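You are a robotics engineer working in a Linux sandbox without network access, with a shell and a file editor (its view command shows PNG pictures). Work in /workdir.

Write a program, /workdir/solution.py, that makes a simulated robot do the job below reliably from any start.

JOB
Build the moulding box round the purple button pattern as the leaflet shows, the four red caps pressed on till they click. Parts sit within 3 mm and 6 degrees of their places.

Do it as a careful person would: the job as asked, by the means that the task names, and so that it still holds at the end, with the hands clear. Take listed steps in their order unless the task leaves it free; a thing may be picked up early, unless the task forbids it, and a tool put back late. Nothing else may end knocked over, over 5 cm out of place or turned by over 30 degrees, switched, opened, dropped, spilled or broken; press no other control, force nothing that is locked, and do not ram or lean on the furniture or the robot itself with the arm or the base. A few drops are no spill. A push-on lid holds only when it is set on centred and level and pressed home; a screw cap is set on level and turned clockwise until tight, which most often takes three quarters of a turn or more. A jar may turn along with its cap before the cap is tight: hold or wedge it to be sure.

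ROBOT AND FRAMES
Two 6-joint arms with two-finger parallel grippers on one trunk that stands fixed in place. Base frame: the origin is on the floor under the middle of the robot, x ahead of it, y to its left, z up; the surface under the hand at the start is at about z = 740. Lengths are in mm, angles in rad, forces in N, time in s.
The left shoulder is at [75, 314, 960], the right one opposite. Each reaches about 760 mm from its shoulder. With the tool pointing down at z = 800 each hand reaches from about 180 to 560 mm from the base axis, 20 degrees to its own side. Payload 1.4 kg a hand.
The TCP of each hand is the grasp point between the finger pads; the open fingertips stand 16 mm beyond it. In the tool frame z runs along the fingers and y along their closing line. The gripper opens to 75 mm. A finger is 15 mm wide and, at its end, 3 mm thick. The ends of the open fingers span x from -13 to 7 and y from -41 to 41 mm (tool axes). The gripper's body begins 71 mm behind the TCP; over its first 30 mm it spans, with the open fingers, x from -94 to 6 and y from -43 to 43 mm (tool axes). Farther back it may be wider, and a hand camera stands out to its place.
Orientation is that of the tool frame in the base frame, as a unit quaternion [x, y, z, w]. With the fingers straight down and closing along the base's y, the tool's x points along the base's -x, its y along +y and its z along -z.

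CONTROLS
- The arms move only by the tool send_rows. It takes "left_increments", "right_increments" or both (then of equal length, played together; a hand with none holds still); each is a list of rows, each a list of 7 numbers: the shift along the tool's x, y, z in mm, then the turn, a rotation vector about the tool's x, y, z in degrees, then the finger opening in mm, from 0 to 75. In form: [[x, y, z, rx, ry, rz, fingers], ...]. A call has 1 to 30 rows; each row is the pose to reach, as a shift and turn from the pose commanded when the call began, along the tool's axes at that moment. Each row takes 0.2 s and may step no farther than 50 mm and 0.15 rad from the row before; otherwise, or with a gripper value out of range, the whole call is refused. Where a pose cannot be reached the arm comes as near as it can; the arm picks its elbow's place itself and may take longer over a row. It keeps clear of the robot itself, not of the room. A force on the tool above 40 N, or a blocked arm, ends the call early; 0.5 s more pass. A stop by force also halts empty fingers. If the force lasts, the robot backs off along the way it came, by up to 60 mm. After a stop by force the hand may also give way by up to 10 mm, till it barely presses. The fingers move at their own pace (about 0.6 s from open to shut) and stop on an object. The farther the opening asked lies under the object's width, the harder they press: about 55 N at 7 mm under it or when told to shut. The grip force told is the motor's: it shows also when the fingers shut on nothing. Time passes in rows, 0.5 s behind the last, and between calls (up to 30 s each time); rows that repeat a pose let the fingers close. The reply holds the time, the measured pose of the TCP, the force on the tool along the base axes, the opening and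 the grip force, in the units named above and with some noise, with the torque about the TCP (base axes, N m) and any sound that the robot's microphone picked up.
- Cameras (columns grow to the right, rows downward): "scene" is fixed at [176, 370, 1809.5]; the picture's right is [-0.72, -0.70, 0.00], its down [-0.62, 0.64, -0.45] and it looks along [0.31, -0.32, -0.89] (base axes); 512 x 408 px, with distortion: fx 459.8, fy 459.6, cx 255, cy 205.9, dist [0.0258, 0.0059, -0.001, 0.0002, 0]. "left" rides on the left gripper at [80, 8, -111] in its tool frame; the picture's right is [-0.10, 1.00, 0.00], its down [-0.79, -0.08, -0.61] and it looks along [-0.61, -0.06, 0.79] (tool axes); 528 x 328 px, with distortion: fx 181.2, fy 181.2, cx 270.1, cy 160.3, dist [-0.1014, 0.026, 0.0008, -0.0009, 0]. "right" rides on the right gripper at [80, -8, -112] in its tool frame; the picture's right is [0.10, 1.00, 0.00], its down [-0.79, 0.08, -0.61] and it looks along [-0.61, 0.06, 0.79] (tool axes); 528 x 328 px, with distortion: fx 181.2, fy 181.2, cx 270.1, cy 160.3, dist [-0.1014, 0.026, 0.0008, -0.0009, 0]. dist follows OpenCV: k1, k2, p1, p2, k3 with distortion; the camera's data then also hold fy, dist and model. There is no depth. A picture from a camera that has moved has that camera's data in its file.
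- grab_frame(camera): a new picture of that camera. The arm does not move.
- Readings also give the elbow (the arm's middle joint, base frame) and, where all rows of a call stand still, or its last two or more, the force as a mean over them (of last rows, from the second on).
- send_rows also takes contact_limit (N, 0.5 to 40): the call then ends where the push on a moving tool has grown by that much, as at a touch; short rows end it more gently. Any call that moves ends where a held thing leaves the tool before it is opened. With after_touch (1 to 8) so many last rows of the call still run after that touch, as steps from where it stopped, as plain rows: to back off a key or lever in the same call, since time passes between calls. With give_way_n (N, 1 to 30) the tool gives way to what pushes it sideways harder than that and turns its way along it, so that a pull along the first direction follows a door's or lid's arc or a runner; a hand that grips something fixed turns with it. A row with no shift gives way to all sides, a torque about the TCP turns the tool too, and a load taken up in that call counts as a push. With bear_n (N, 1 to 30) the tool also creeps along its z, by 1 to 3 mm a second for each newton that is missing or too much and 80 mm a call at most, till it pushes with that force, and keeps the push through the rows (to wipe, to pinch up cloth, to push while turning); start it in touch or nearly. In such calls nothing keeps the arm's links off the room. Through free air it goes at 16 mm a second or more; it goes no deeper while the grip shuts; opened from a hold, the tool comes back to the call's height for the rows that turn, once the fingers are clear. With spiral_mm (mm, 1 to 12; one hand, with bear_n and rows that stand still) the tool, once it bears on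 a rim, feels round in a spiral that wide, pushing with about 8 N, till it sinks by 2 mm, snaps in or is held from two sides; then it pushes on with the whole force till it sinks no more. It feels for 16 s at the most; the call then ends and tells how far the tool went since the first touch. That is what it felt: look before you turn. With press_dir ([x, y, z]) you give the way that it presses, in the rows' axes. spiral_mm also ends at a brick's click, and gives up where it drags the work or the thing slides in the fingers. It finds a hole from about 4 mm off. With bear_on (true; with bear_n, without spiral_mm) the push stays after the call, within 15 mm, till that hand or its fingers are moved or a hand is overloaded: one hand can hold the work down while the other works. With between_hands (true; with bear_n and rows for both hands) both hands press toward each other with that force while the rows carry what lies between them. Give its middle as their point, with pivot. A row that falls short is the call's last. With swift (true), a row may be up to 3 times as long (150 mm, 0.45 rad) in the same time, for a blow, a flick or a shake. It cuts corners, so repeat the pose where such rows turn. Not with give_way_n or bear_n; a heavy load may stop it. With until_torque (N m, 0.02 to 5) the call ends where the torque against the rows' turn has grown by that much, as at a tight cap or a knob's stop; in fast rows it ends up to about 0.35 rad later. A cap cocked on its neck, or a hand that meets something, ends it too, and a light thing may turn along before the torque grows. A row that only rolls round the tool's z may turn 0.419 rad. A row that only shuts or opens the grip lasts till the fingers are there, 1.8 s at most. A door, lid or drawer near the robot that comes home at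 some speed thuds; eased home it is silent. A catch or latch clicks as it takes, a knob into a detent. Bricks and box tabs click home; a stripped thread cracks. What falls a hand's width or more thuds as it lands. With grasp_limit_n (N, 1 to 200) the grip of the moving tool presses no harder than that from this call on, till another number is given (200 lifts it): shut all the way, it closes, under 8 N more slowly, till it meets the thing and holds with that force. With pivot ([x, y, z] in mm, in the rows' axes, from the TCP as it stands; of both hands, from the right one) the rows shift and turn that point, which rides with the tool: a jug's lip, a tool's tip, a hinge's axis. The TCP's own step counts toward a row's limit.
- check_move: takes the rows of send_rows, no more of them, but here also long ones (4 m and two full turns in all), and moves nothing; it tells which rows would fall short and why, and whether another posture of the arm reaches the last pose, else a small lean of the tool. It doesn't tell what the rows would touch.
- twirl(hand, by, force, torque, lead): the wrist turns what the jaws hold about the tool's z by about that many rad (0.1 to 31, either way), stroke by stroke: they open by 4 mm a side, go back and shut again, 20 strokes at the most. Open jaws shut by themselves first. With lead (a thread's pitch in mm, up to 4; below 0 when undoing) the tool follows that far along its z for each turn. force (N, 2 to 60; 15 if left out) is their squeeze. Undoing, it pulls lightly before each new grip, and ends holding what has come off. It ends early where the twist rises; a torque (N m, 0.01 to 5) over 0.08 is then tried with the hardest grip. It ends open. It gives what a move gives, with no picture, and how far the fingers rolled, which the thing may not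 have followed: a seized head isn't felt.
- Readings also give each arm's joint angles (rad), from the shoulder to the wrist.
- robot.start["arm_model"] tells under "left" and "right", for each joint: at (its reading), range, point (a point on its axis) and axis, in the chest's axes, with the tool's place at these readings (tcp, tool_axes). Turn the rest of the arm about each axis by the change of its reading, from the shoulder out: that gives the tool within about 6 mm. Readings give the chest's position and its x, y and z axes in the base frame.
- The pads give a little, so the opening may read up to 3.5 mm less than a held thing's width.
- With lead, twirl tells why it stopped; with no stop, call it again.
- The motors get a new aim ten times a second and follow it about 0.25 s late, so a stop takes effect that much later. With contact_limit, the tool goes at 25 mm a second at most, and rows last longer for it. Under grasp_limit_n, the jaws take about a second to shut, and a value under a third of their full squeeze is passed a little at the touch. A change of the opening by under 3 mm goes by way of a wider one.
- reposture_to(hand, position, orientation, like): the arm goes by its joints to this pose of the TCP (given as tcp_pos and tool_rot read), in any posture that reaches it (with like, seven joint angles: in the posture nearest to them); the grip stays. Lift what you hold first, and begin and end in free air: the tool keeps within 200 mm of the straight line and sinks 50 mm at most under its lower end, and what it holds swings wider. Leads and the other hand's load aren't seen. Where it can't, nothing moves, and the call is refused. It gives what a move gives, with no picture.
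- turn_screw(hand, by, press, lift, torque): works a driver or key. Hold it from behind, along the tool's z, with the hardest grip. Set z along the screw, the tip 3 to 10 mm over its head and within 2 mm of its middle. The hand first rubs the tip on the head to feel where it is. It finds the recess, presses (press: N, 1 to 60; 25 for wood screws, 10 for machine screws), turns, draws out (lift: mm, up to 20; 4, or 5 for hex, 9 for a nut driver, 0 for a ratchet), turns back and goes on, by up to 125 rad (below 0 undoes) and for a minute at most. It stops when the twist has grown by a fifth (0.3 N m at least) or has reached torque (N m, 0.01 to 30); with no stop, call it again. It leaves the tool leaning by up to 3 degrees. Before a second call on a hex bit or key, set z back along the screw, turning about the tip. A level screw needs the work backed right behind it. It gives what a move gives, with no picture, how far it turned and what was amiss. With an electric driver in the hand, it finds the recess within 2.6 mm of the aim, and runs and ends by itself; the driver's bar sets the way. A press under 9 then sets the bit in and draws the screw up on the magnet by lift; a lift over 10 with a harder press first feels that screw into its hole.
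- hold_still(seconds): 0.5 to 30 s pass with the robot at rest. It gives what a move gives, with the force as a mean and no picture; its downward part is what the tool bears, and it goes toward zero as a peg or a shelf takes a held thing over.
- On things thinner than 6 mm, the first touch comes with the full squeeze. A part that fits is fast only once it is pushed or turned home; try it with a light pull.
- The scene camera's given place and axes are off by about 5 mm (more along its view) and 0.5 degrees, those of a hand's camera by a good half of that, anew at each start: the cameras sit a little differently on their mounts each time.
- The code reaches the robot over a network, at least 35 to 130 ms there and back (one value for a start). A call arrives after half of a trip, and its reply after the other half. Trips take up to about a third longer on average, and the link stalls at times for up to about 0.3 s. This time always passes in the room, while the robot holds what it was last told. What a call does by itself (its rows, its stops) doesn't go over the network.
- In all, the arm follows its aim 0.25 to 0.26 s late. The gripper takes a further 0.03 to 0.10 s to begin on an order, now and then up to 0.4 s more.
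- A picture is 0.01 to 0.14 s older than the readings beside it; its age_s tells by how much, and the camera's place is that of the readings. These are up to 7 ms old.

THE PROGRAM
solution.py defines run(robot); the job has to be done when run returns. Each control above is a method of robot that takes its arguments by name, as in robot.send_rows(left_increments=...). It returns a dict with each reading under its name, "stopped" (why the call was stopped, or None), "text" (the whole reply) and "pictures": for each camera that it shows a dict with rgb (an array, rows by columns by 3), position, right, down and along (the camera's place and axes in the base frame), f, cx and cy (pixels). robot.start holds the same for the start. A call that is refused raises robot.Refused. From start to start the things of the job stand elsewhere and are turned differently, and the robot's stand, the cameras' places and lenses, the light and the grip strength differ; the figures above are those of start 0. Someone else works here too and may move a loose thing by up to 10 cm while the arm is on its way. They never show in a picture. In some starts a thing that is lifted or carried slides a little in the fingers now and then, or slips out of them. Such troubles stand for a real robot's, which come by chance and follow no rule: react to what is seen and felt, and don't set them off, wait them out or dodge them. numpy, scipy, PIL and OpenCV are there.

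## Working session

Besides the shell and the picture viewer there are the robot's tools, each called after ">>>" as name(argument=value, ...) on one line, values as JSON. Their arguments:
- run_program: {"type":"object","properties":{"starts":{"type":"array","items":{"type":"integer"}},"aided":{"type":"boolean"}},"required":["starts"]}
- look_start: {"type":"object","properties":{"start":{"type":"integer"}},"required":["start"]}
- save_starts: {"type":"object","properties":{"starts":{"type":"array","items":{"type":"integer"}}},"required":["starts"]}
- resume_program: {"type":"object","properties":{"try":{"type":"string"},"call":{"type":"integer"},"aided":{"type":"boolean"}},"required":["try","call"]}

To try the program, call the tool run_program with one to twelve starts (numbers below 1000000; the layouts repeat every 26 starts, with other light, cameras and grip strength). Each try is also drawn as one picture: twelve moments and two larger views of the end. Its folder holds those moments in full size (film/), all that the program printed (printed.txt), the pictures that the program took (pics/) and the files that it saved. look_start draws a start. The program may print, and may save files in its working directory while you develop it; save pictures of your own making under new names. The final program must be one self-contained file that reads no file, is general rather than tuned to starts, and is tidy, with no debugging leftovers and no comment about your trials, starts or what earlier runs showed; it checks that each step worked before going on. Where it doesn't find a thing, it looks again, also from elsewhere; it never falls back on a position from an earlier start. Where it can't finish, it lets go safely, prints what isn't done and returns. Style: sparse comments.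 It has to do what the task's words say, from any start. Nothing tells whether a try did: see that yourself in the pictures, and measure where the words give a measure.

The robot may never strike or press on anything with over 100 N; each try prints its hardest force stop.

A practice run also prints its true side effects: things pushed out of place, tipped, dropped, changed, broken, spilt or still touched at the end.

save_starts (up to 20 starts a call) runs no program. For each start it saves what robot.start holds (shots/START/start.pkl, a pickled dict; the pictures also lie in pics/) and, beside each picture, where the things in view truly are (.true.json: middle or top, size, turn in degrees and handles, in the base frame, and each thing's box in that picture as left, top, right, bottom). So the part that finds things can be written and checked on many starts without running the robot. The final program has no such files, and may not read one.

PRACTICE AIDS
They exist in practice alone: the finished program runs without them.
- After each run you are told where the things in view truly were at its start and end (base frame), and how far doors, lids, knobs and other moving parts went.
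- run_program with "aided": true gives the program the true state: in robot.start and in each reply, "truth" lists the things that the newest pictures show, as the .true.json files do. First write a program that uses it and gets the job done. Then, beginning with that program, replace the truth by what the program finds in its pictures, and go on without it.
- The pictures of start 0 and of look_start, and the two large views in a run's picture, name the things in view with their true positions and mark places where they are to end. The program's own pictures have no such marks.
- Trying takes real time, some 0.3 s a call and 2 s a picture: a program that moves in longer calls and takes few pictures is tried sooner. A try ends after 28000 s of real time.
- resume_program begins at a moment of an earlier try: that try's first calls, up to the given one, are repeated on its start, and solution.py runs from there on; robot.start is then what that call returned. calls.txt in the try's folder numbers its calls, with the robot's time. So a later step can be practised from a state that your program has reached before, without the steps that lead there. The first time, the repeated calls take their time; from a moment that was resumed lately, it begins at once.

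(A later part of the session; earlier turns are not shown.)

>>> run_program(starts=[53,56,85,64,71,74,75,54,60,61,76,70])

```text
start 53: the program ran to its end; ended at 1366 s after 655 calls; force stops 1, the hardest at 40 N; side effects: none; picture: runs/021_start53/film.png
truly, at the start (base frame, mm): purple button pattern middle [439.0, 219.0, 758.0], turned -3.0 degrees; green locating cone middle [487.0, -52.0, 759.0], turned -178.0 degrees; notched mould wall middle [645.0, 325.0, 773.0], turned -90.0 degrees; short mould wall middle [525.0, 325.0, 773.0], turned -90.0 degrees; green locating cone middle [460.0, -266.0, 759.0], turned 65.0 degrees; notched mould wall middle [705.0, 325.0, 773.0], turned -90.0 degrees; short mould wall middle [585.0, 325.0, 773.0], turned -90.0 degrees; grey sprue bridge middle [660.0, -293.0, 756.0], turned -115.0 degrees; yellow sprue pin middle [473.0, 115.0, 784.0], turned -47.0 degrees; red post cap middle [423.0, -137.0, 756.0], turned -174.0 degrees; red post cap middle [554.0, -78.0, 756.0], turned 75.0 degrees; red post cap middle [614.0, -186.0, 756.0], turned -90.0 degrees; red post cap middle [511.0, -279.0, 756.0], turned 93.0 degrees
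truly, at the end (base frame, mm): purple button pattern middle [615.0, 80.0, 773.0], turned -90.0 degrees; notched mould wall middle [667.0, 81.0, 793.0], turned -90.0 degrees; short mould wall middle [616.0, 13.0, 793.0], turned -180.0 degrees; green locating cone middle [616.0, 27.0, 779.0], turned 4.0 degrees; notched mould wall middle [563.0, 80.0, 793.0], turned -90.0 degrees; short mould wall middle [616.0, 149.0, 793.0], turned -180.0 degrees; grey sprue bridge middle [615.0, 80.0, 816.0], turned -90.0 degrees; yellow sprue pin middle [616.0, 79.0, 816.0], turned -122.0 degrees; red post cap middle [667.0, 149.0, 824.0], turned -81.0 degrees; red post cap middle [667.0, 13.0, 824.0], turned 62.0 degrees; red post cap middle [563.0, 149.0, 824.0], turned -41.0 degrees; red post cap middle [563.0, 13.0, 824.0], turned 9.0 degrees
The moulding box is built.
cpu 253 calls 655

start 56: the program ran to its end; ended at 1105 s after 640 calls; force stops 1, the hardest at 40 N; side effects: none; picture: runs/021_start56/film.png
truly, at the start (base frame, mm): purple button pattern middle [415.0, -20.0, 758.0], turned -90.0 degrees; green locating cone middle [691.0, 267.0, 759.0], turned -113.0 degrees; notched mould wall middle [595.0, 225.0, 773.0], turned -90.0 degrees; short mould wall middle [475.0, 225.0, 773.0], turned -90.0 degrees; green locating cone middle [423.0, -285.0, 759.0], turned -65.0 degrees; notched mould wall middle [655.0, 225.0, 773.0], turned -90.0 degrees; short mould wall middle [535.0, 225.0, 773.0], turned -90.0 degrees; grey sprue bridge middle [570.0, -308.0, 759.0], turned 111.0 degrees; yellow sprue pin middle [349.0, -53.0, 775.0], turned 152.0 degrees; red post cap middle [706.0, -289.0, 756.0], turned 170.0 degrees;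 red post cap middle [677.0, -369.0, 756.0], turned -56.0 degrees; red post cap middle [404.0, -198.0, 756.0], turned 138.0 degrees; red post cap middle [427.0, -143.0, 756.0], turned 140.0 degrees; slotted mould base middle [565.0, -20.0, 786.0], turned -90.0 degrees; mould work board middle [630.0, -20.0, 757.0], turned -90.0 degrees
truly, at the end (base frame, mm): purple button pattern middle [565.0, -20.0, 773.0], turned -90.0 degrees; green locating cone middle [565.0, -73.0, 779.0], turned -145.0 degrees; notched mould wall middle [617.0, -20.0, 793.0], turned -90.0 degrees; short mould wall middle [566.0, -88.0, 793.0], turned 0.0 degrees; green locating cone middle [565.0, 34.0, 779.0], turned -100.0 degrees; notched mould wall middle [513.0, -21.0, 793.0], turned -90.0 degrees; short mould wall middle [565.0, 48.0, 793.0], turned 0.0 degrees; grey sprue bridge middle [564.0, -21.0, 815.0], turned 90.0 degrees; yellow sprue pin middle [564.0, -20.0, 815.0], turned 54.0 degrees; red post cap middle [513.0, -88.0, 824.0], turned -143.0 degrees; red post cap middle [513.0, 48.0, 824.0], turned -48.0 degrees; red post cap middle [617.0, 48.0, 824.0], turned 176.0 degrees; red post cap middle [617.0, -88.0, 824.0], turned 31.0 degrees
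The moulding box is built.
cpu 271 calls 640

start 85: the program ran to its end; ended at 1257 s after 695 calls; force stops 0; side effects: none; picture: runs/021_start85/film.png
truly, at the start (base frame, mm): purple button pattern middle [343.0, 101.0, 758.0], turned 135.0 degrees; green locating cone middle [385.0, -136.0, 759.0], turned 179.0 degrees; notched mould wall middle [545.0, 275.0, 773.0], turned -90.0 degrees; short mould wall middle [425.0, 275.0, 773.0], turned -90.0 degrees; green locating cone middle [305.0, 174.0, 751.0], turned 130.0 degrees; notched mould wall middle [605.0, 275.0, 773.0], turned -90.0 degrees; short mould wall middle [485.0, 275.0, 773.0], turned -90.0 degrees; grey sprue bridge middle [597.0, -339.0, 756.0], turned -122.0 degrees; yellow sprue pin middle [659.0, -253.0, 784.0], turned -160.0 degrees; red post cap middle [385.0, -214.0, 756.0], turned 165.0 degrees; red post cap middle [526.0, -122.0, 756.0], turned -142.0 degrees; red post cap middle [463.0, -350.0, 752.0], turned -161.0 degrees; red post cap middle [303.0, -104.0, 752.0], turned -44.0 degrees; slotted mould base middle [515.0, 30.0, 786.0], turned -90.0 degrees; mould work board middle [580.0, 30.0, 757.0], turned -90.0 degrees
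truly, at the end (base frame, mm): purple button pattern middle [516.0, 30.0, 773.0], turned -90.0 degrees; green locating cone middle [516.0, 84.0, 779.0], turned 84.0 degrees; notched mould wall middle [567.0, 30.0, 793.0], turned -90.0 degrees; short mould wall middle [516.0, -38.0, 793.0], turned 0.0 degrees; green locating cone middle [516.0, -23.0, 779.0], turned -15.0 degrees; notched mould wall middle [463.0, 30.0, 793.0], turned 90.0 degrees; short mould wall middle [516.0, 99.0, 793.0], turned -180.0 degrees; grey sprue bridge middle [516.0, 30.0, 815.0], turned -90.0 degrees; yellow sprue pin middle [516.0, 30.0, 816.0], turned 177.0 degrees; red post cap middle [463.0, 99.0, 824.0], turned 118.0 degrees; red post cap middle [463.0, -37.0, 824.0], turned -133.0 degrees; red post cap middle [567.0, -37.0, 824.0], turned -61.0 degrees; red post cap middle [567.0, 99.0, 824.0], turned 108.0 degrees
The moulding box is built.
cpu 282 calls 695

start 64: the program ran to its end; ended at 1199 s after 612 calls; force stops 0; side effects: none; picture: runs/021_start64/film.png
truly, at the start (base frame, mm): purple button pattern middle [407.0, 87.0, 758.0], turned 61.0 degrees; green locating cone middle [453.0, -59.0, 759.0], turned -56.0 degrees; notched mould wall middle [595.0, 325.0, 773.0], turned -90.0 degrees; short mould wall middle [475.0, 325.0, 773.0], turned -90.0 degrees; green locating cone middle [480.0, -187.0, 759.0], turned -169.0 degrees; notched mould wall middle [655.0, 325.0, 773.0], turned -90.0 degrees; short mould wall middle [535.0, 325.0, 773.0], turned -90.0 degrees; grey sprue bridge middle [696.0, -243.0, 757.0], turned 7.0 degrees; yellow sprue pin middle [374.0, -144.0, 757.0], turned -75.0 degrees; red post cap middle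 [376.0, -59.0, 756.0], turned -70.0 degrees; red post cap middle [582.0, -323.0, 747.0], turned -51.0 degrees; red post cap middle [663.0, -74.0, 756.0], turned -104.0 degrees; red post cap middle [556.0, -226.0, 756.0], turned 72.0 degrees
truly, at the end (base frame, mm): purple button pattern middle [565.0, 81.0, 773.0], turned -90.0 degrees; notched mould wall middle [617.0, 80.0, 793.0], turned -90.0 degrees; short mould wall middle [566.0, 12.0, 793.0], turned 0.0 degrees; green locating cone middle [566.0, 27.0, 779.0], turned -78.0 degrees; notched mould wall middle [514.0, 80.0, 793.0], turned -90.0 degrees; short mould wall middle [565.0, 148.0, 793.0], turned -180.0 degrees; grey sprue bridge middle [566.0, 80.0, 816.0], turned -90.0 degrees; yellow sprue pin middle [567.0, 81.0, 816.0], turned -42.0 degrees; red post cap middle [617.0, 149.0, 824.0], turned 33.0 degrees; red post cap middle [513.0, 148.0, 824.0], turned -73.0 degrees; red post cap middle [514.0, 12.0, 824.0], turned -25.0 degrees; red post cap middle [618.0, 13.0, 824.0], turned 22.0 degrees
The moulding box is built.
cpu 245 calls 612

start 71: the program ran to its end; ended at 1398 s after 676 calls; force stops 0; side effects: none; picture: runs/021_start71/film.png
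truly, at the start (base frame, mm): purple button pattern middle [420.0, -5.0, 758.0], turned -148.0 degrees; green locating cone middle [508.0, 303.0, 759.0], turned -106.0 degrees; notched mould wall middle [595.0, 325.0, 773.0], turned -90.0 degrees; short mould wall middle [475.0, 325.0, 773.0], turned -90.0 degrees; green locating cone middle [417.0, 301.0, 759.0], turned -164.0 degrees; notched mould wall middle [655.0, 325.0, 773.0], turned -90.0 degrees; short mould wall middle [535.0, 325.0, 773.0], turned -90.0 degrees; grey sprue bridge middle [689.0, -250.0, 757.0], turned 157.0 degrees; yellow sprue pin middle [667.0, -93.0, 784.0], turned -173.0 degrees; red post cap middle [546.0, -169.0, 756.0], turned -127.0 degrees; red post cap middle [506.0, -59.0, 756.0], turned 63.0 degrees; red post cap middle [461.0, -263.0, 756.0], turned 26.0 degrees; red post cap middle [357.0, -139.0, 753.0], turned 5.0 degrees
truly, at the end (base frame, mm): purple button pattern middle [565.0, 80.0, 773.0], turned -90.0 degrees; green locating cone middle [565.0, 26.0, 779.0], turned -153.0 degrees; notched mould wall middle [617.0, 80.0, 793.0], turned -90.0 degrees; short mould wall middle [565.0, 148.0, 793.0], turned 0.0 degrees; green locating cone middle [565.0, 133.0, 779.0], turned -1.0 degrees; notched mould wall middle [513.0, 79.0, 793.0], turned -90.0 degrees; short mould wall middle [565.0, 12.0, 793.0], turned 180.0 degrees; grey sprue bridge middle [565.0, 80.0, 816.0], turned 90.0 degrees; yellow sprue pin middle [566.0, 81.0, 816.0], turned -152.0 degrees; red post cap middle [513.0, 12.0, 824.0], turned -68.0 degrees; red post cap middle [513.0, 148.0, 824.0], turned 117.0 degrees; red post cap middle [617.0, 12.0, 824.0], turned 36.0 degrees; red post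 cap middle [617.0, 148.0, 824.0], turned 153.0 degrees
The moulding box is built.
cpu 410 calls 676

start 74: the program ran to its end; ended at 1515 s after 703 calls; force stops 0; side effects: none; picture: runs/021_start74/film.png
truly, at the start (base frame, mm): purple button pattern middle [414.0, 273.0, 758.0], turned -8.0 degrees; green locating cone middle [622.0, 375.0, 759.0], turned 22.0 degrees; notched mould wall middle [595.0, 375.0, 773.0], turned -90.0 degrees; short mould wall middle [475.0, 375.0, 773.0], turned -90.0 degrees; green locating cone middle [425.0, -287.0, 748.0], turned 166.0 degrees; notched mould wall middle [655.0, 375.0, 773.0], turned -90.0 degrees; short mould wall middle [535.0, 375.0, 773.0], turned -90.0 degrees; grey sprue bridge middle [564.0, -68.0, 759.0], turned 163.0 degrees; yellow sprue pin middle [376.0, -194.0, 784.0], turned 76.0 degrees; red post cap middle [463.0, -95.0, 756.0], turned -95.0 degrees; red post cap middle [670.0, -207.0, 756.0], turned -110.0 degrees; red post cap middle [416.0, -2.0, 756.0], turned 155.0 degrees; red post cap middle [456.0, -195.0, 756.0], turned -136.0 degrees; slotted mould base middle [565.0, 130.0, 786.0], turned -90.0 degrees; mould work board middle [630.0, 130.0, 757.0], turned -90.0 degrees
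truly, at the end (base frame, mm): purple button pattern middle [566.0, 130.0, 773.0], turned -90.0 degrees; green locating cone middle [565.0, 183.0, 779.0], turned -54.0 degrees; notched mould wall middle [617.0, 130.0, 793.0], turned -90.0 degrees; short mould wall middle [565.0, 62.0, 793.0], turned -180.0 degrees; green locating cone middle [566.0, 76.0, 779.0], turned 90.0 degrees; notched mould wall middle [513.0, 130.0, 793.0], turned -90.0 degrees; short mould wall middle [566.0, 198.0, 793.0], turned -180.0 degrees; grey sprue bridge middle [565.0, 131.0, 815.0], turned -90.0 degrees; yellow sprue pin middle [566.0, 131.0, 815.0], turned 153.0 degrees; red post cap middle [617.0, 62.0, 824.0], turned -82.0 degrees; red post cap middle [513.0, 62.0, 824.0], turned -107.0 degrees; red post cap middle [617.0, 198.0, 824.0], turned 114.0 degrees; red post cap middle [513.0, 198.0, 824.0], turned -154.0 degrees
Not done: short wall
cpu 317 calls 703

start 75: the program ran to its end; ended at 1306 s after 640 calls; force stops 0; side effects: none; picture: runs/021_start75/film.png
truly, at the start (base frame, mm): purple button pattern middle [385.0, -32.0, 758.0], turned -135.0 degrees; green locating cone middle [505.0, 219.0, 759.0], turned 126.0 degrees; notched mould wall middle [595.0, 225.0, 773.0], turned -90.0 degrees; short mould wall middle [475.0, 225.0, 773.0], turned -90.0 degrees; green locating cone middle [577.0, -152.0, 759.0], turned -17.0 degrees; notched mould wall middle [655.0, 225.0, 773.0], turned -90.0 degrees; short mould wall middle [535.0, 225.0, 773.0], turned -90.0 degrees; grey sprue bridge middle [501.0, -313.0, 759.0], turned -106.0 degrees; yellow sprue pin middle [451.0, -151.0, 784.0], turned -178.0 degrees; red post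 cap middle [559.0, -194.0, 756.0], turned -102.0 degrees; red post cap middle [608.0, -380.0, 756.0], turned 92.0 degrees; red post cap middle [463.0, -203.0, 756.0], turned 2.0 degrees; red post cap middle [415.0, -423.0, 747.0], turned -53.0 degrees
truly, at the end (base frame, mm): purple button pattern middle [565.0, -19.0, 773.0], turned -91.0 degrees; green locating cone middle [565.0, -73.0, 779.0], turned 21.0 degrees; notched mould wall middle [617.0, -20.0, 793.0], turned -90.0 degrees; short mould wall middle [565.0, -87.0, 793.0], turned 0.0 degrees; green locating cone middle [565.0, 34.0, 779.0], turned 64.0 degrees; notched mould wall middle [513.0, -20.0, 793.0], turned -90.0 degrees; short mould wall middle [565.0, 49.0, 793.0], turned 0.0 degrees; grey sprue bridge middle [565.0, -19.0, 815.0], turned -90.0 degrees; yellow sprue pin middle [565.0, -18.0, 816.0], turned 126.0 degrees; red post cap middle [513.0, 49.0, 824.0], turned -45.0 degrees; red post cap middle [617.0, -87.0, 824.0], turned 121.0 degrees; red post cap middle [513.0, -87.0, 824.0], turned -167.0 degrees; red post cap middle [617.0, 49.0, 824.0], turned -30.0 degrees
The moulding box is built.
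cpu 271 calls 640

start 54: the program ran to its end; ended at 1345 s after 651 calls; force stops 0; side effects: none; picture: runs/021_start54/film.png
truly, at the start (base frame, mm): purple button pattern middle [334.0, -63.0, 758.0], turned 109.0 degrees; green locating cone middle [338.0, 158.0, 759.0], turned -72.0 degrees; notched mould wall middle [545.0, 275.0, 773.0], turned -90.0 degrees; short mould wall middle [425.0, 275.0, 773.0], turned -90.0 degrees; green locating cone middle [355.0, -166.0, 759.0], turned -38.0 degrees; notched mould wall middle [605.0, 275.0, 773.0], turned -90.0 degrees; short mould wall middle [485.0, 275.0, 773.0], turned -90.0 degrees; grey sprue bridge middle [574.0, -288.0, 757.0], turned 178.0 degrees; yellow sprue pin middle [392.0, -320.0, 784.0], turned 158.0 degrees; red post cap middle [486.0, -216.0, 756.0], turned -106.0 degrees; red post cap middle [330.0, -331.0, 756.0], turned 177.0 degrees; red post cap middle [380.0, -243.0, 756.0], turned -60.0 degrees; red post cap middle [465.0, -395.0, 747.0], turned 9.0 degrees; slotted mould base middle [515.0, 30.0, 786.0], turned -90.0 degrees; mould work board middle [580.0, 30.0, 757.0], turned -90.0 degrees; mould leaflet middle [744.0, 30.0, 882.0], turned -90.0 degrees
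truly, at the end (base frame, mm): purple button pattern middle [515.0, 30.0, 773.0], turned -90.0 degrees; green locating cone middle [515.0, 84.0, 779.0], turned 50.0 degrees; notched mould wall middle [463.0, 30.0, 793.0], turned 90.0 degrees; short mould wall middle [515.0, -38.0, 793.0], turned 0.0 degrees; green locating cone middle [515.0, -23.0, 779.0], turned 163.0 degrees; notched mould wall middle [567.0, 30.0, 793.0], turned -90.0 degrees; short mould wall middle [515.0, 99.0, 793.0], turned 180.0 degrees; grey sprue bridge middle [514.0, 29.0, 815.0], turned -90.0 degrees; yellow sprue pin middle [514.0, 30.0, 815.0], turned -170.0 degrees; red post cap middle [463.0, 98.0, 824.0], turned 17.0 degrees; red post cap middle [567.0, -38.0, 824.0], turned -126.0 degrees; red post cap middle [567.0, 98.0, 824.0], turned -6.0 degrees; red post cap middle [463.0, -38.0, 824.0], turned 48.0 degrees
The moulding box is built.
cpu 242 calls 651

start 60: the program ran to its end; ended at 978 s after 510 calls; force stops 0; side effects: none; picture: runs/021_start60/film.png
truly, at the start (base frame, mm): purple button pattern middle [413.0, 187.0, 758.0], turned -105.0 degrees; green locating cone middle [406.0, 280.0, 759.0], turned -119.0 degrees; notched mould wall middle [595.0, 375.0, 773.0], turned -90.0 degrees; short mould wall middle [475.0, 375.0, 773.0], turned -90.0 degrees; green locating cone middle [520.0, -231.0, 759.0], turned -63.0 degrees; notched mould wall middle [655.0, 375.0, 773.0], turned -90.0 degrees; short mould wall middle [535.0, 375.0, 773.0], turned -90.0 degrees; grey sprue bridge middle [611.0, -205.0, 756.0], turned 165.0 degrees; yellow sprue pin middle [483.0, -153.0, 784.0], turned 63.0 degrees; red post cap middle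 [440.0, -34.0, 756.0], turned -153.0 degrees; red post cap middle [452.0, -100.0, 756.0], turned 94.0 degrees; red post cap middle [526.0, -102.0, 756.0], turned 149.0 degrees; red post cap middle [649.0, -16.0, 756.0], turned -99.0 degrees; slotted mould base middle [565.0, 130.0, 786.0], turned -90.0 degrees; mould work board middle [630.0, 130.0, 757.0], turned -90.0 degrees
truly, at the end (base frame, mm): purple button pattern middle [565.0, 130.0, 773.0], turned -90.0 degrees; green locating cone middle [565.0, 184.0, 779.0], turned 57.0 degrees; notched mould wall middle [617.0, 131.0, 793.0], turned -90.0 degrees; short mould wall middle [565.0, 198.0, 793.0], turned -180.0 degrees; green locating cone middle [566.0, 77.0, 779.0], turned -48.0 degrees; notched mould wall middle [513.0, 130.0, 793.0], turned -90.0 degrees; short mould wall middle [566.0, 62.0, 793.0], turned -180.0 degrees; grey sprue bridge middle [566.0, 131.0, 816.0], turned 90.0 degrees; yellow sprue pin middle [567.0, 131.0, 816.0], turned 139.0 degrees; red post cap middle [617.0, 62.0, 824.0], turned -107.0 degrees; red post cap middle [617.0, 198.0, 824.0], turned 169.0 degrees; red post cap middle [513.0, 198.0, 824.0], turned 90.0 degrees; red post cap middle [513.0, 62.0, 824.0], turned -119.0 degrees
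The moulding box is built.
cpu 209 calls 510

start 61: the program ran to its end; ended at 937 s after 475 calls; force stops 0; side effects: none; picture: runs/021_start61/film.png
truly, at the start (base frame, mm): purple button pattern middle [411.0, -294.0, 758.0], turned 154.0 degrees; green locating cone middle [580.0, 125.0, 759.0], turned 144.0 degrees; notched mould wall middle [595.0, 225.0, 773.0], turned -90.0 degrees; short mould wall middle [475.0, 225.0, 773.0], turned -90.0 degrees; green locating cone middle [462.0, -356.0, 759.0], turned 2.0 degrees; notched mould wall middle [655.0, 225.0, 773.0], turned -90.0 degrees; short mould wall middle [535.0, 225.0, 773.0], turned -90.0 degrees; grey sprue bridge middle [658.0, -357.0, 756.0], turned -175.0 degrees; yellow sprue pin middle [651.0, -191.0, 784.0], turned -64.0 degrees; red post cap middle [570.0, -252.0, 756.0], turned -55.0 degrees; red post cap middle [509.0, -382.0, 756.0], turned 144.0 degrees; red post cap middle [561.0, -201.0, 756.0], turned 161.0 degrees; red post cap middle [575.0, -353.0, 756.0], turned 169.0 degrees
truly, at the end (base frame, mm): purple button pattern middle [565.0, -20.0, 773.0], turned -90.0 degrees; green locating cone middle [565.0, 33.0, 779.0], turned 49.0 degrees; notched mould wall middle [617.0, -19.0, 793.0], turned -90.0 degrees; short mould wall middle [565.0, -88.0, 793.0], turned 0.0 degrees; green locating cone middle [565.0, -73.0, 779.0], turned -4.0 degrees; notched mould wall middle [513.0, -20.0, 793.0], turned -90.0 degrees; short mould wall middle [565.0, 48.0, 793.0], turned 0.0 degrees; grey sprue bridge middle [564.0, -19.0, 815.0], turned -90.0 degrees; yellow sprue pin middle [564.0, -18.0, 815.0], turned -56.0 degrees; red post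 cap middle [617.0, -88.0, 824.0], turned -12.0 degrees; red post cap middle [513.0, -88.0, 824.0], turned 173.0 degrees; red post cap middle [513.0, 48.0, 824.0], turned 160.0 degrees; red post cap middle [617.0, 48.0, 824.0], turned -149.0 degrees
The moulding box is built.
cpu 216 calls 475

start 76: the program did not end by itself; ended at 704 s after 465 calls; force stops 0; side effects: mould cap2 is still touched; picture: runs/021_start76/film.png
truly, at the start (base frame, mm): purple button pattern middle [416.0, 28.0, 758.0], turned 52.0 degrees; green locating cone middle [430.0, 184.0, 759.0], turned -20.0 degrees; notched mould wall middle [595.0, 225.0, 773.0], turned -90.0 degrees; short mould wall middle [475.0, 225.0, 773.0], turned -90.0 degrees; green locating cone middle [569.0, -220.0, 759.0], turned -18.0 degrees; notched mould wall middle [655.0, 225.0, 773.0], turned -90.0 degrees; short mould wall middle [535.0, 225.0, 773.0], turned -90.0 degrees; grey sprue bridge middle [619.0, -405.0, 755.0], turned -13.0 degrees; yellow sprue pin middle [411.0, -96.0, 784.0], turned -176.0 degrees; red post cap middle [535.0, -287.0, 756.0], turned 5.0 degrees; red post cap middle [506.0, -366.0, 756.0], turned -161.0 degrees; red post cap middle [528.0, -238.0, 756.0], turned 21.0 degrees; red post cap middle [436.0, -296.0, 756.0], turned 1.0 degrees
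truly, at the end (base frame, mm): purple button pattern middle [566.0, -19.0, 773.0], turned -90.0 degrees; green locating cone middle [565.0, 34.0, 779.0], turned -158.0 degrees; notched mould wall middle [617.0, -20.0, 793.0], turned -90.0 degrees; short mould wall middle [566.0, -88.0, 793.0], turned 0.0 degrees; green locating cone middle [566.0, -73.0, 779.0], turned -38.0 degrees; notched mould wall middle [514.0, -20.0, 793.0], turned -90.0 degrees; short mould wall middle [565.0, 48.0, 793.0], turned 0.0 degrees; grey sprue bridge middle [619.0, -405.0, 755.0], turned -13.0 degrees; yellow sprue pin middle [411.0, -96.0, 784.0], turned -176.0 degrees; red post cap middle [535.0, -287.0, 756.0], turned 5.0 degrees; red post cap middle [617.0, 48.0, 824.0], turned 154.0 degrees; red post cap middle [528.0, -238.0, 756.0], turned 21.0 degrees; red post cap middle [436.0, -296.0, 756.0], turned 1.0 degrees; slotted mould base middle [565.0, -20.0, 786.0], turned -90.0 degrees; mould work board middle [630.0, -20.0, 757.0], turned -90.0 degrees; mould leaflet middle [794.0, -20.0, 882.0], turned -90.0 degrees

start 70: the program ran to its end; ended at 1629 s after 673 calls; force stops 1, the hardest at 40 N; side effects: none; picture: runs/021_start70/film.png
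truly, at the start (base frame, mm): purple button pattern middle [452.0, 155.0, 758.0], turned 17.0 degrees; green locating cone middle [512.0, 245.0, 759.0], turned -9.0 degrees; notched mould wall middle [645.0, 175.0, 773.0], turned -90.0 degrees; short mould wall middle [525.0, 175.0, 773.0], turned -90.0 degrees; green locating cone middle [504.0, -63.0, 759.0], turned -115.0 degrees; notched mould wall middle [705.0, 175.0, 773.0], turned -90.0 degrees; short mould wall middle [585.0, 175.0, 773.0], turned -90.0 degrees; grey sprue bridge middle [703.0, -461.0, 755.0], turned 21.0 degrees; yellow sprue pin middle [492.0, -310.0, 784.0], turned 57.0 degrees; red post cap middle [551.0, -378.0, 756.0], turned 5.0 degrees; red post cap middle [537.0, -212.0, 756.0], turned -167.0 degrees; red post cap middle [702.0, -318.0, 756.0], turned -40.0 degrees; red post cap middle [409.0, -245.0, 753.0], turned 8.0 degrees; slotted mould base middle [615.0, -70.0, 786.0], turned -90.0 degrees; mould work board middle [680.0, -70.0, 757.0], turned -90.0 degrees
truly, at the end (base frame, mm): purple button pattern middle [616.0, -71.0, 773.0], turned -90.0 degrees; green locating cone middle [615.0, -124.0, 779.0], turned 108.0 degrees; notched mould wall middle [645.0, 208.0, 773.0], turned -90.0 degrees; short mould wall middle [525.0, 175.0, 773.0], turned -90.0 degrees; green locating cone middle [615.0, -17.0, 779.0], turned -99.0 degrees; notched mould wall middle [578.0, -332.0, 773.0], turned -45.0 degrees; short mould wall middle [585.0, 175.0, 773.0], turned -90.0 degrees; grey sprue bridge middle [703.0, -461.0, 755.0], turned 21.0 degrees; yellow sprue pin middle [492.0, -310.0, 784.0], turned 57.0 degrees; red post cap middle [551.0, -378.0, 756.0], turned 6.0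 degrees; red post cap middle [537.0, -212.0, 756.0], turned -167.0 degrees; red post cap middle [702.0, -318.0, 756.0], turned -40.0 degrees; red post cap middle [408.0, -245.0, 753.0], turned 8.0 degrees
Stopped: the notched wall would not go into its place
Not done: notched wall, notched wall, short wall, short wall, cap, cap, cap, cap, bridge, pin
cpu 331 calls 673
```

```bash
cd /workdir; cat > w/s.sh <<'EOF'
awk -F'[][ ]' -v a=${2:-0} -v b=${3:-99999} '$2>=a && $2<=b' runs/$1/trace.txt | grep -E "=====|FETCH|DELIVER|PECK|FEEL|CHECK|TEXT|DROPPED|gone|found|shut|Error|Trouble|SLID|unfitted|UNSEATED|NO ROUTE|INSPECT|STUDY" | cut -c1-170
EOF
ls runs/021_start76; tail -5 runs/021_start76/trace.txt | cut -c1-200; tail -3 runs/021_start76/calls.txt | cut -c1-300; cat runs/021_start76/printed.txt | tail; sh w/s.sh 021_start76 25 | grep -vE "found|PECK" | head -70
```

```text
calls.txt
film
film.png
pics
printed.txt
solution.py
state_0_25.pkl
state_1_86.pkl
state_2_125.pkl
state_3_161.pkl
state_4_195.pkl
state_5_227.pkl
state_6_367.pkl
state_7_435.pkl
trace.txt
[460 696s] ALIGN [-0.26 -0.1  -0.81  0.17 -0.26 -0.21]
[461 698s] PECK 0 0 0 read [-0.78 -0.7  -4.95]
[464 702s] look right q 0.88 650 [-0.05 -0.39  0.17  0.07  0.02  0.13] sd [0.07 0.16 0.08 0.06 0.05 0.04]
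[464 702s] gauge 1.00 0.92 36 [ 0.12  0.21  0.39  0.02  0.06 -0.  ]
[464 702s] FEEL [ 0.35  0.28 -5.58 -0.31  0.59  0.12] read [ 0.11  0.23 -5.35]
463 701.6 s send_rows
464 701.6 s grab_frame
465 704.0 s send_rows
[25 56s] ===== pattern
[25 56s] FETCH pattern left 6.33 [-148.64   48.2     7.88] lean 35.93 opening 72 rise 22.56
[35 99s] shut 0.92 53.10 54
[38 102s] DELIVER True [-0.    0.   19.05] tilt 8.00 lean 36.21 depth 4.61
[60 134s] FEEL [ 0.57 -0.58 -2.55  0.54  0.69 -0.17] read [ 1.52 -0.64 -2.07]
[72 147s] FEEL [ 3.77 -1.74  1.89  0.56  0.51  0.1 ] read [ 4.39 -1.82  1.92]
[82 158s] FEEL [ 1.57 -0.69 -3.79  0.41  0.49 -0.11] read [ 1.72 -1.15 -3.9 ]
[86 163s] CHECK pattern 0.99 0.99 98 [ 0.39 -0.2   0.26] [ 0.38  0.03 -0.2   0.15 -0.07 -0.2 ] [2.1  1.98 1.98]
[86 163s] ===== cone
[86 163s] FETCH cone left 3.87 [-135.01  203.79    9.99] lean 36.00 opening 34 rise 27.35
[95 194s] shut 0.65 14.90 16
[98 196s] DELIVER True [-0. 54. 20.] tilt 0.00 lean 35.96 depth 6.80
[121 225s] FEEL [-0.62  0.29 -6.4   0.25  0.44 -0.74] read [-0.32  0.43 -5.76]
[125 230s] CHECK cone 1.00 1.00 63 [0.48 0.43 0.36] [-0.31  0.37  0.43  0.19  0.3  -0.09] [2.12 2.   2.  ]
[125 230s] ===== cone
[125 230s] FETCH cone right 2.35 [   3.94 -200.17    9.99] lean 30.00 opening 26 rise 29.21
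[138 261s] shut 0.93 15.10 16
[141 264s] DELIVER True [ -0. -54.  20.] tilt 0.00 lean 30.42 depth 6.80
[157 283s] FEEL [-0.02  0.3  -6.82 -0.04  0.22  0.27] read [ 0.08  0.74 -6.24]
[161 287s] CHECK cone 1.00 0.98 59 [0.51 0.62 1.06] [ 0.08 -0.51  0.62 -1.06 -0.    0.06] [2.1  1.98 2.  ]
[161 287s] ===== notched wall
[161 287s] FETCH notched wall left 5.53 [ 29.94 244.87  23.1 ] lean 47.56 opening 64.50 rise 20
[174 314s] shut 0.52 45.60 46.50
[177 317s] DELIVER True [52.  0. 36.] tilt 0.00 lean 48.00 depth 32.00
[188 332s] FEEL [  0.11  -0.66 -10.34   0.54   1.08   0.01] read [ 0.58 -0.59 -9.5 ]
[191 336s] FEEL [-0.26 -0.34 -3.9  -0.25  0.29  0.02] read [ 0.    0.58 -3.64]
[195 340s] CHECK notched wall 0.99 0.95 184 [ 0.87 -0.22  0.81] [ 0.4  -0.78 -0.22  0.42  0.54  0.44] [2.06 1.94 1.96]
[195 340s] ===== notched wall
[195 340s] FETCH notched wall left 4.22 [ 89.7  244.9   22.44] lean 30.99 opening 64.50 rise 20
[202 352s] shut 0.74 45.80 46.50
[205 354s] DELIVER True [-52.  -0.  36.] tilt 0.00 lean 30.90 depth 32.00
[220 371s] FEEL [-0.19  0.3  -7.35  0.31  0.61  0.11] read [ 0.32  0.21 -6.31]
[223 375s] FEEL [-0.18  0.15 -2.44  0.13  0.31  0.27] read [ 0.4   0.49 -2.32]
[227 379s] CHECK notched wall 1.00 0.95 198 [ 0.68 -0.21  0.94] [ 0.35 -0.58 -0.21  0.55  0.55  0.53] [2.07 1.96 1.92]
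[227 379s] ===== short wall
[227 379s] FETCH short wall left 5.44 [-89.99 244.73  23.8 ] lean 47.95 opening 24 rise 27.05
[240 405s] shut 0.88 4.90 6
[243 408s] DELIVER True [  0. -68.  36.] tilt 0.00 lean 46.93 depth 32.00
[252 426s] FEEL [ 0.7  -0.21 -1.04  1.34  0.51  0.97] read [ 1.53  0.74 -0.87]
[276 453s] FEEL [ 0.57 -0.61 -0.97  0.58  0.74  0.96] read [ 2.41  0.44 -0.87]
[304 482s] FEEL [ 2.21  0.33 -0.23  1.04 -0.52  0.33] read [3.8  1.3  1.79]
[338 520s] FEEL [ 2.41  2.06 -0.44  1.37 -0.24  2.49] read [3.81 2.64 1.41]
[360 544s] FEEL [ -0.99   0.14 -12.11   0.44   0.56   0.03] read [ -0.13   0.78 -11.48]
[363 548s] FEEL [-0.22 -0.29 -8.27  0.02  0.11  0.08] read [ 0.7   0.95 -7.81]
[367 553s] CHECK short wall 1.00 0.97 30 [0.24 0.   0.7 ] [ 0.02 -0.24  0.   -0.61  0.29 -0.19] [2.09 1.97 1.85]
[367 553s] ===== short wall
[367 553s] FETCH short wall left 1.45 [-29.94 244.9   23.76] lean 30.05 opening 24 rise 26.90
[377 573s] shut 1.09 5.10 6
[380 576s] DELIVER True [ 0. 68. 20.] tilt 0.00 lean 29.07 depth 48.00
[412 618s] FEEL [ 1.62 -0.05  0.48  0.36  0.23  0.27] read [1.92 0.04 1.32]
[428 636s] FEEL [ -0.58  -0.21 -10.06   1.58   1.35   0.03] read [ 0.13  0.04 -8.37]
[431 641s] FEEL [-0.51 -0.08 -0.03  0.18  0.14  0.2 ] read [-0.53 -0.37 -0.03]
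[435 646s] CHECK short wall 1.00 0.95 60 [ 0.45 -0.72  1.34] [-0.04 -0.45 -0.72 -1.31 -0.13  0.24] [2.07 1.97 1.97]
[435 646s] ===== cap
[435 646s] FETCH cap right 4.19 [ -58.91 -345.8     6.97] lean 47.97 opening 46 rise 23.88
[446 678s] shut 0.78 26.60 28
[449 681s] DELIVER True [52. 68. 68.] tilt 0.00 lean 48.84 depth 6.80
[464 702s] FEEL [ 0.35  0.28 -5.58 -0.31  0.59  0.12] read [ 0.11  0.23 -5.35]
```

```bash
cd /workdir; sh w/s.sh 021_start70 25 | grep -vE "found|PECK|FEEL" | head -90
```

```text
[25 57s] ===== pattern
[26 57s] FETCH pattern right 19.20 [-162.87  225.2     8.06] lean 35.85 opening 72 rise 24.68
[30 103s] gone pattern [-162.87  225.2     8.06]
[30 103s] STUDY pattern [-142.2   193.06    7.98]
[37 136s] FETCH pattern right 16.32 [-142.49  193.06    8.02] lean 29.84 opening 72 rise 24.44
[52 173s] shut 0.40 53.10 54
[55 176s] DELIVER False [ -50. -220.    0.] tilt 0.00 lean 29.89 depth 0
[66 195s] FETCH pattern right 11.58 [ -52.06 -218.95    7.98] lean 23.96 opening 72 rise 22.15
[75 220s] shut 1.04 53.00 54
[78 222s] DELIVER True [-0.   0.  20.9] tilt 12.00 lean 26.62 depth 4.58
[101 258s]   unfitted 0.09 858
[101 258s] CHECK pattern 0.99 0.97 84 [0.35 0.31 0.48] [ 0.27 -0.22  0.31 -0.29 -0.25 -0.29] [2.08 1.96 1.97]
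[101 258s] ===== cone
[101 258s] FETCH cone right 5.95 [-110.9     6.99    9.98] lean 36.00 opening 34 rise 25.35
[102 275s] TEXT stopped in row 5 (right hand): the force on the tool passed its limit at 40 N (the readings are from after the stop); the commanded pose is now the measur
[103 276s] FETCH cone right 5.95 [-110.9     6.99    9.98] lean 36.00 opening 34 rise 25.35
[112 303s] shut 0.80 14.60 16
[115 306s] DELIVER True [ 0. 54. 20.] tilt 0.00 lean 35.68 depth 6.80
[141 339s] CHECK cone 0.98 0.98 49 [ 0.21 -0.35  0.54] [ 0.21 -0.03 -0.35  0.42 -0.34  0.39] [2.08 1.96 1.95]
[141 339s] ===== cone
[141 339s] FETCH cone left 10.87 [-103.07  314.93   10.05] lean 0.02 opening 34 rise 27.21
[154 373s] shut 0.57 14.60 16
[157 375s] DELIVER False [-170.   80.    0.] tilt 0.00 lean 0.66 depth 0
[169 391s] FETCH cone right 4.30 [-171.17   79.93   10.01] lean 36.00 opening 34 rise 29.53
[186 428s] shut 0.56 14.70 16
[189 431s] DELIVER True [ -0. -54.  20.] tilt 0.00 lean 35.24 depth 6.80
[211 467s] CHECK cone 1.00 1.00 40 [ 0.76 -0.29  0.24] [-0.06  0.76 -0.29 -0.24 -0.03  0.04] [2.12 2.   2.  ]
[211 467s] ===== notched wall
[211 467s] FETCH notched wall left 17.33 [ 30.02 245.07  23.09] lean 41.45 opening 64.50 rise 20
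[223 498s] shut 0.91 45.80 46.50
[226 500s] DELIVER False [ 30. 170.   0.] tilt 0.00 lean 40.93 depth 11.80
[230 506s]   unfitted 0.32 366
[253 530s] FETCH notched wall right 6.84 [ 30.07 168.9   23.29] lean 59.53 opening 64.50 rise 42.16
[266 558s] shut 0.65 45.70 46.50
[269 561s] DELIVER True [52.  0. 36.] tilt 0.00 lean 59.42 depth 32.00
[270 565s] TEXT stopped in row 14 (right hand): the held thing left the tool; the commanded pose is now the measured one
[271 566s] DROPPED notched wall [ 45.76  88.63 169.95]
[274 572s] FETCH notched wall left 16.84 [ 89.21 244.95  22.31] lean 61.09 opening 53.50 rise 46.29
[287 604s] shut 1.16 45.70 46.50
[290 606s] DELIVER True [52.   -0.   58.35] tilt 7.00 lean 60.44 depth 16.67
[315 635s] CHECK notched wall 0.94 0.89 351 [ 1.67 37.91  7.35] [ 0.03 -1.13 -0.48  0.37 -1.49 -0.  ] [0.3  0.26 1.83]
[317 641s] CHECK notched wall 0.93 0.90 506 [ 1.71 37.87  7.43] [ 0.09 -1.11 -0.52  0.28 -1.42 -0.13] [0.29 0.16 1.84]
[317 641s] UNSEATED
[317 641s] FETCH notched wall right 18.60 [52.38  1.66 80.87] lean 61.45 opening 64.50 rise 50.63
[328 666s] shut 1.06 45.60 46.50
[331 669s] DELIVER False [ 30. 170.   0.] tilt 0.00 lean 60.85 depth 11.80
[335 678s] SLID [ -3.09  -0.37 -20.26   0.08   3.32   0.64]
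[338 682s] SLID [ 2.49  0.06 19.94  0.11 -1.56 -0.74]
[358 706s] SLID [-4.05 -0.87 -8.62 -2.18 11.67  0.28]
[359 709s] DELIVER False [52.95 -1.27 58.19] tilt 7.73 lean 75.61 depth 0
[361 715s] SLID [  1.86   1.54   9.66   2.53 -12.1    3.01]
[361 715s] DELIVER False [ 30. 170.   0.] tilt 0.00 lean 61.33 depth 11.80
[384 747s] SLID [ -2.63  -0.19 -17.54  -2.14   5.15  -0.18]
[387 753s] DELIVER False [ 30. 170.   0.] tilt 0.00 lean 66.43 depth 11.80
[389 758s] SLID [-0.57 -0.04 17.96  1.92 -5.46  0.19]
[389 758s] DELIVER False [ 30. 170.   0.] tilt 0.00 lean 60.97 depth 11.80
[398 788s] DELIVER False [ -35. -265.    0.] tilt 0.00 lean 60.99 depth 0
[413 828s] STUDY notched wall [ -36.6  -261.88   10.78]
[417 853s] NO ROUTE [ 46.8  193.37  24.68]
[417 853s] STUDY notched wall [ 46.8  193.37  24.68]
[423 896s] STUDY notched wall [ -16.03 -251.5     2.28]
[429 925s] NO ROUTE [ 29.2  169.    24.28]
[429 925s] STUDY notched wall [ 29.2  169.    24.28]
[435 963s] STUDY notched wall [ -18.99 -247.7     2.28]
[442 993s] FETCH notched wall right 10.39 [ 29.24 169.13  22.59] lean 49.28 opening 64.50 rise 26.73
[458 1053s] shut 0.53 0.30 46.50
[461 1059s] STUDY notched wall [ 29.64 169.23  22.43]
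[468 1091s] FETCH notched wall right 19.47 [ 29.62 200.84  23.08] lean 59.85 opening 64.50 rise 44.02
[482 1138s] shut 0.79 0.00 46.50
[485 1144s] STUDY notched wall [ 29.7  200.87  22.88]
[492 1176s] FETCH notched wall right 15.05 [ 28.33 223.29  22.82] lean 63.78 opening 64.50 rise 54.33
[512 1238s] shut 1.24 0.00 46.50
[515 1245s] STUDY notched wall [ 28.24 223.34  22.66]
[522 1277s] FETCH notched wall left 18.53 [ 29.6  250.93  23.19] lean 60.16 opening 53.50 rise 43.99
[529 1308s] shut 0.29 45.70 46.50
[532 1313s] DELIVER True [52.    0.   58.35] tilt 7.00 lean 60.70 depth 16.67
[552 1357s] CHECK notched wall 0.95 0.91 361 [ 1.55 38.11  7.37] [ 0.16 -0.86 -0.04  0.08 -0.59  0.14] [0.25 0.16 1.86]
[554 1366s] CHECK notched wall 0.95 0.90 528 [ 1.58 38.07  7.46] [ 0.17 -0.83 -0.08 -0.02 -0.61  0.05] [0.33 0.2  1.85]
[554 1366s] UNSEATED
[554 1366s] FETCH notched wall left 25.42 [52.5   1.5  81.07] lean 61.29 opening 64.50 rise 60.32
[565 1397s] shut 1.01 45.70 46.50
[568 1402s] DELIVER False [ 30. 275.   0.] tilt 0.00 lean 59.94 depth 11.80
[582 1432s]   unfitted 0.00 0
[585 1437s]   unfitted 0.00 0
[589 1445s] FETCH notched wall left 14.89 [ 30.4  275.22  22.45] lean 60.40 opening 64.50 rise 44.53
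[598 1465s] shut 0.91 45.70 46.50
[601 1469s] DELIVER True [52.    0.   58.35] tilt 7.00 lean 60.67 depth 16.67
[623 1512s] CHECK notched wall 0.89 0.91 366 [ 1.57 37.82  7.3 ] [ 0.86  0.03 -0.14  0.26  0.61  0.05] [0.27 0.21 1.8 ]
[625 1519s] CHECK notched wall 0.91 0.91 528 [ 1.61 37.76  7.36] [ 0.87  0.06 -0.19  0.21  0.43 -0.05] [0.31 0.17 1.83]
[625 1519s] UNSEATED
```

```bash
cd /workdir; ls; ls src w; wc -l src/*; ls runs | tail -30; free -m
```

```text
__pycache__
pics
runs
shots
solution.py
src
start0
w
src:
1_geom.py
2_shapes.py
3_kit.py
4_vision.py
5_bench.py
6_arm.py
7_cell.py
8_plan.py
9_job.py
x_log.py

w:
a.png
a0.png
a1.py
a13.png
a2.py
a3.py
b.png
ba.py
build.sh
d1.py
dev.py
dims.py
dims2.py
e1.py
e10.py
e11.py
e12.py
e13.py
e2.py
e3.py
e4.py
e5.py
e6.py
e7.py
e8.py
e9.py
ed.py
ed1.py
ed2.py
final.sh
fit0.py
fric.py
g1.py
g2.py
j1.py
keys.pkl
l1.py
l2.py
lag.pkl
layouts.pkl
located.pkl
m0.png
m1.png
m2.png
models0.py
mont.py
o1
o1.py
o1.txt
o2
o2.txt
old
p1.py
p2.py
p3.py
p_a.txt
p_b.txt
par.pkl
pk.py
plot.py
reach.py
s.sh
sl.py
src_014
src_017
src_019
src_e1
stats.pkl
sub.py
t.py
t1.py
t2.py
t3.py
t4.py
t5.py
t6.py
t7.py
v.py
v2.py
v3.py
v4.py
v5.py
   202 src/1_geom.py
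   169 src/2_shapes.py
   139 src/3_kit.py
   367 src/4_vision.py
   300 src/5_bench.py
   322 src/6_arm.py
   165 src/7_cell.py
   228 src/8_plan.py
   345 src/9_job.py
    54 src/x_log.py
  2291 total
017_start5
017_start9
018_start12
018_start22
018_start3
019_start26
019_start27
019_start30
019_start32
019_start33
019_start37
019_start41
019_start44
019_start45
019_start48
019_start49
019_start51
020_start59
021_start53
021_start54
021_start56
021_start60
021_start61
021_start64
021_start70
021_start71
021_start74
021_start75
021_start76
021_start85
               total        used        free      shared  buff/cache   available
Mem:            3987         284        3793          13          66        3702
Swap:              0           0           0
```

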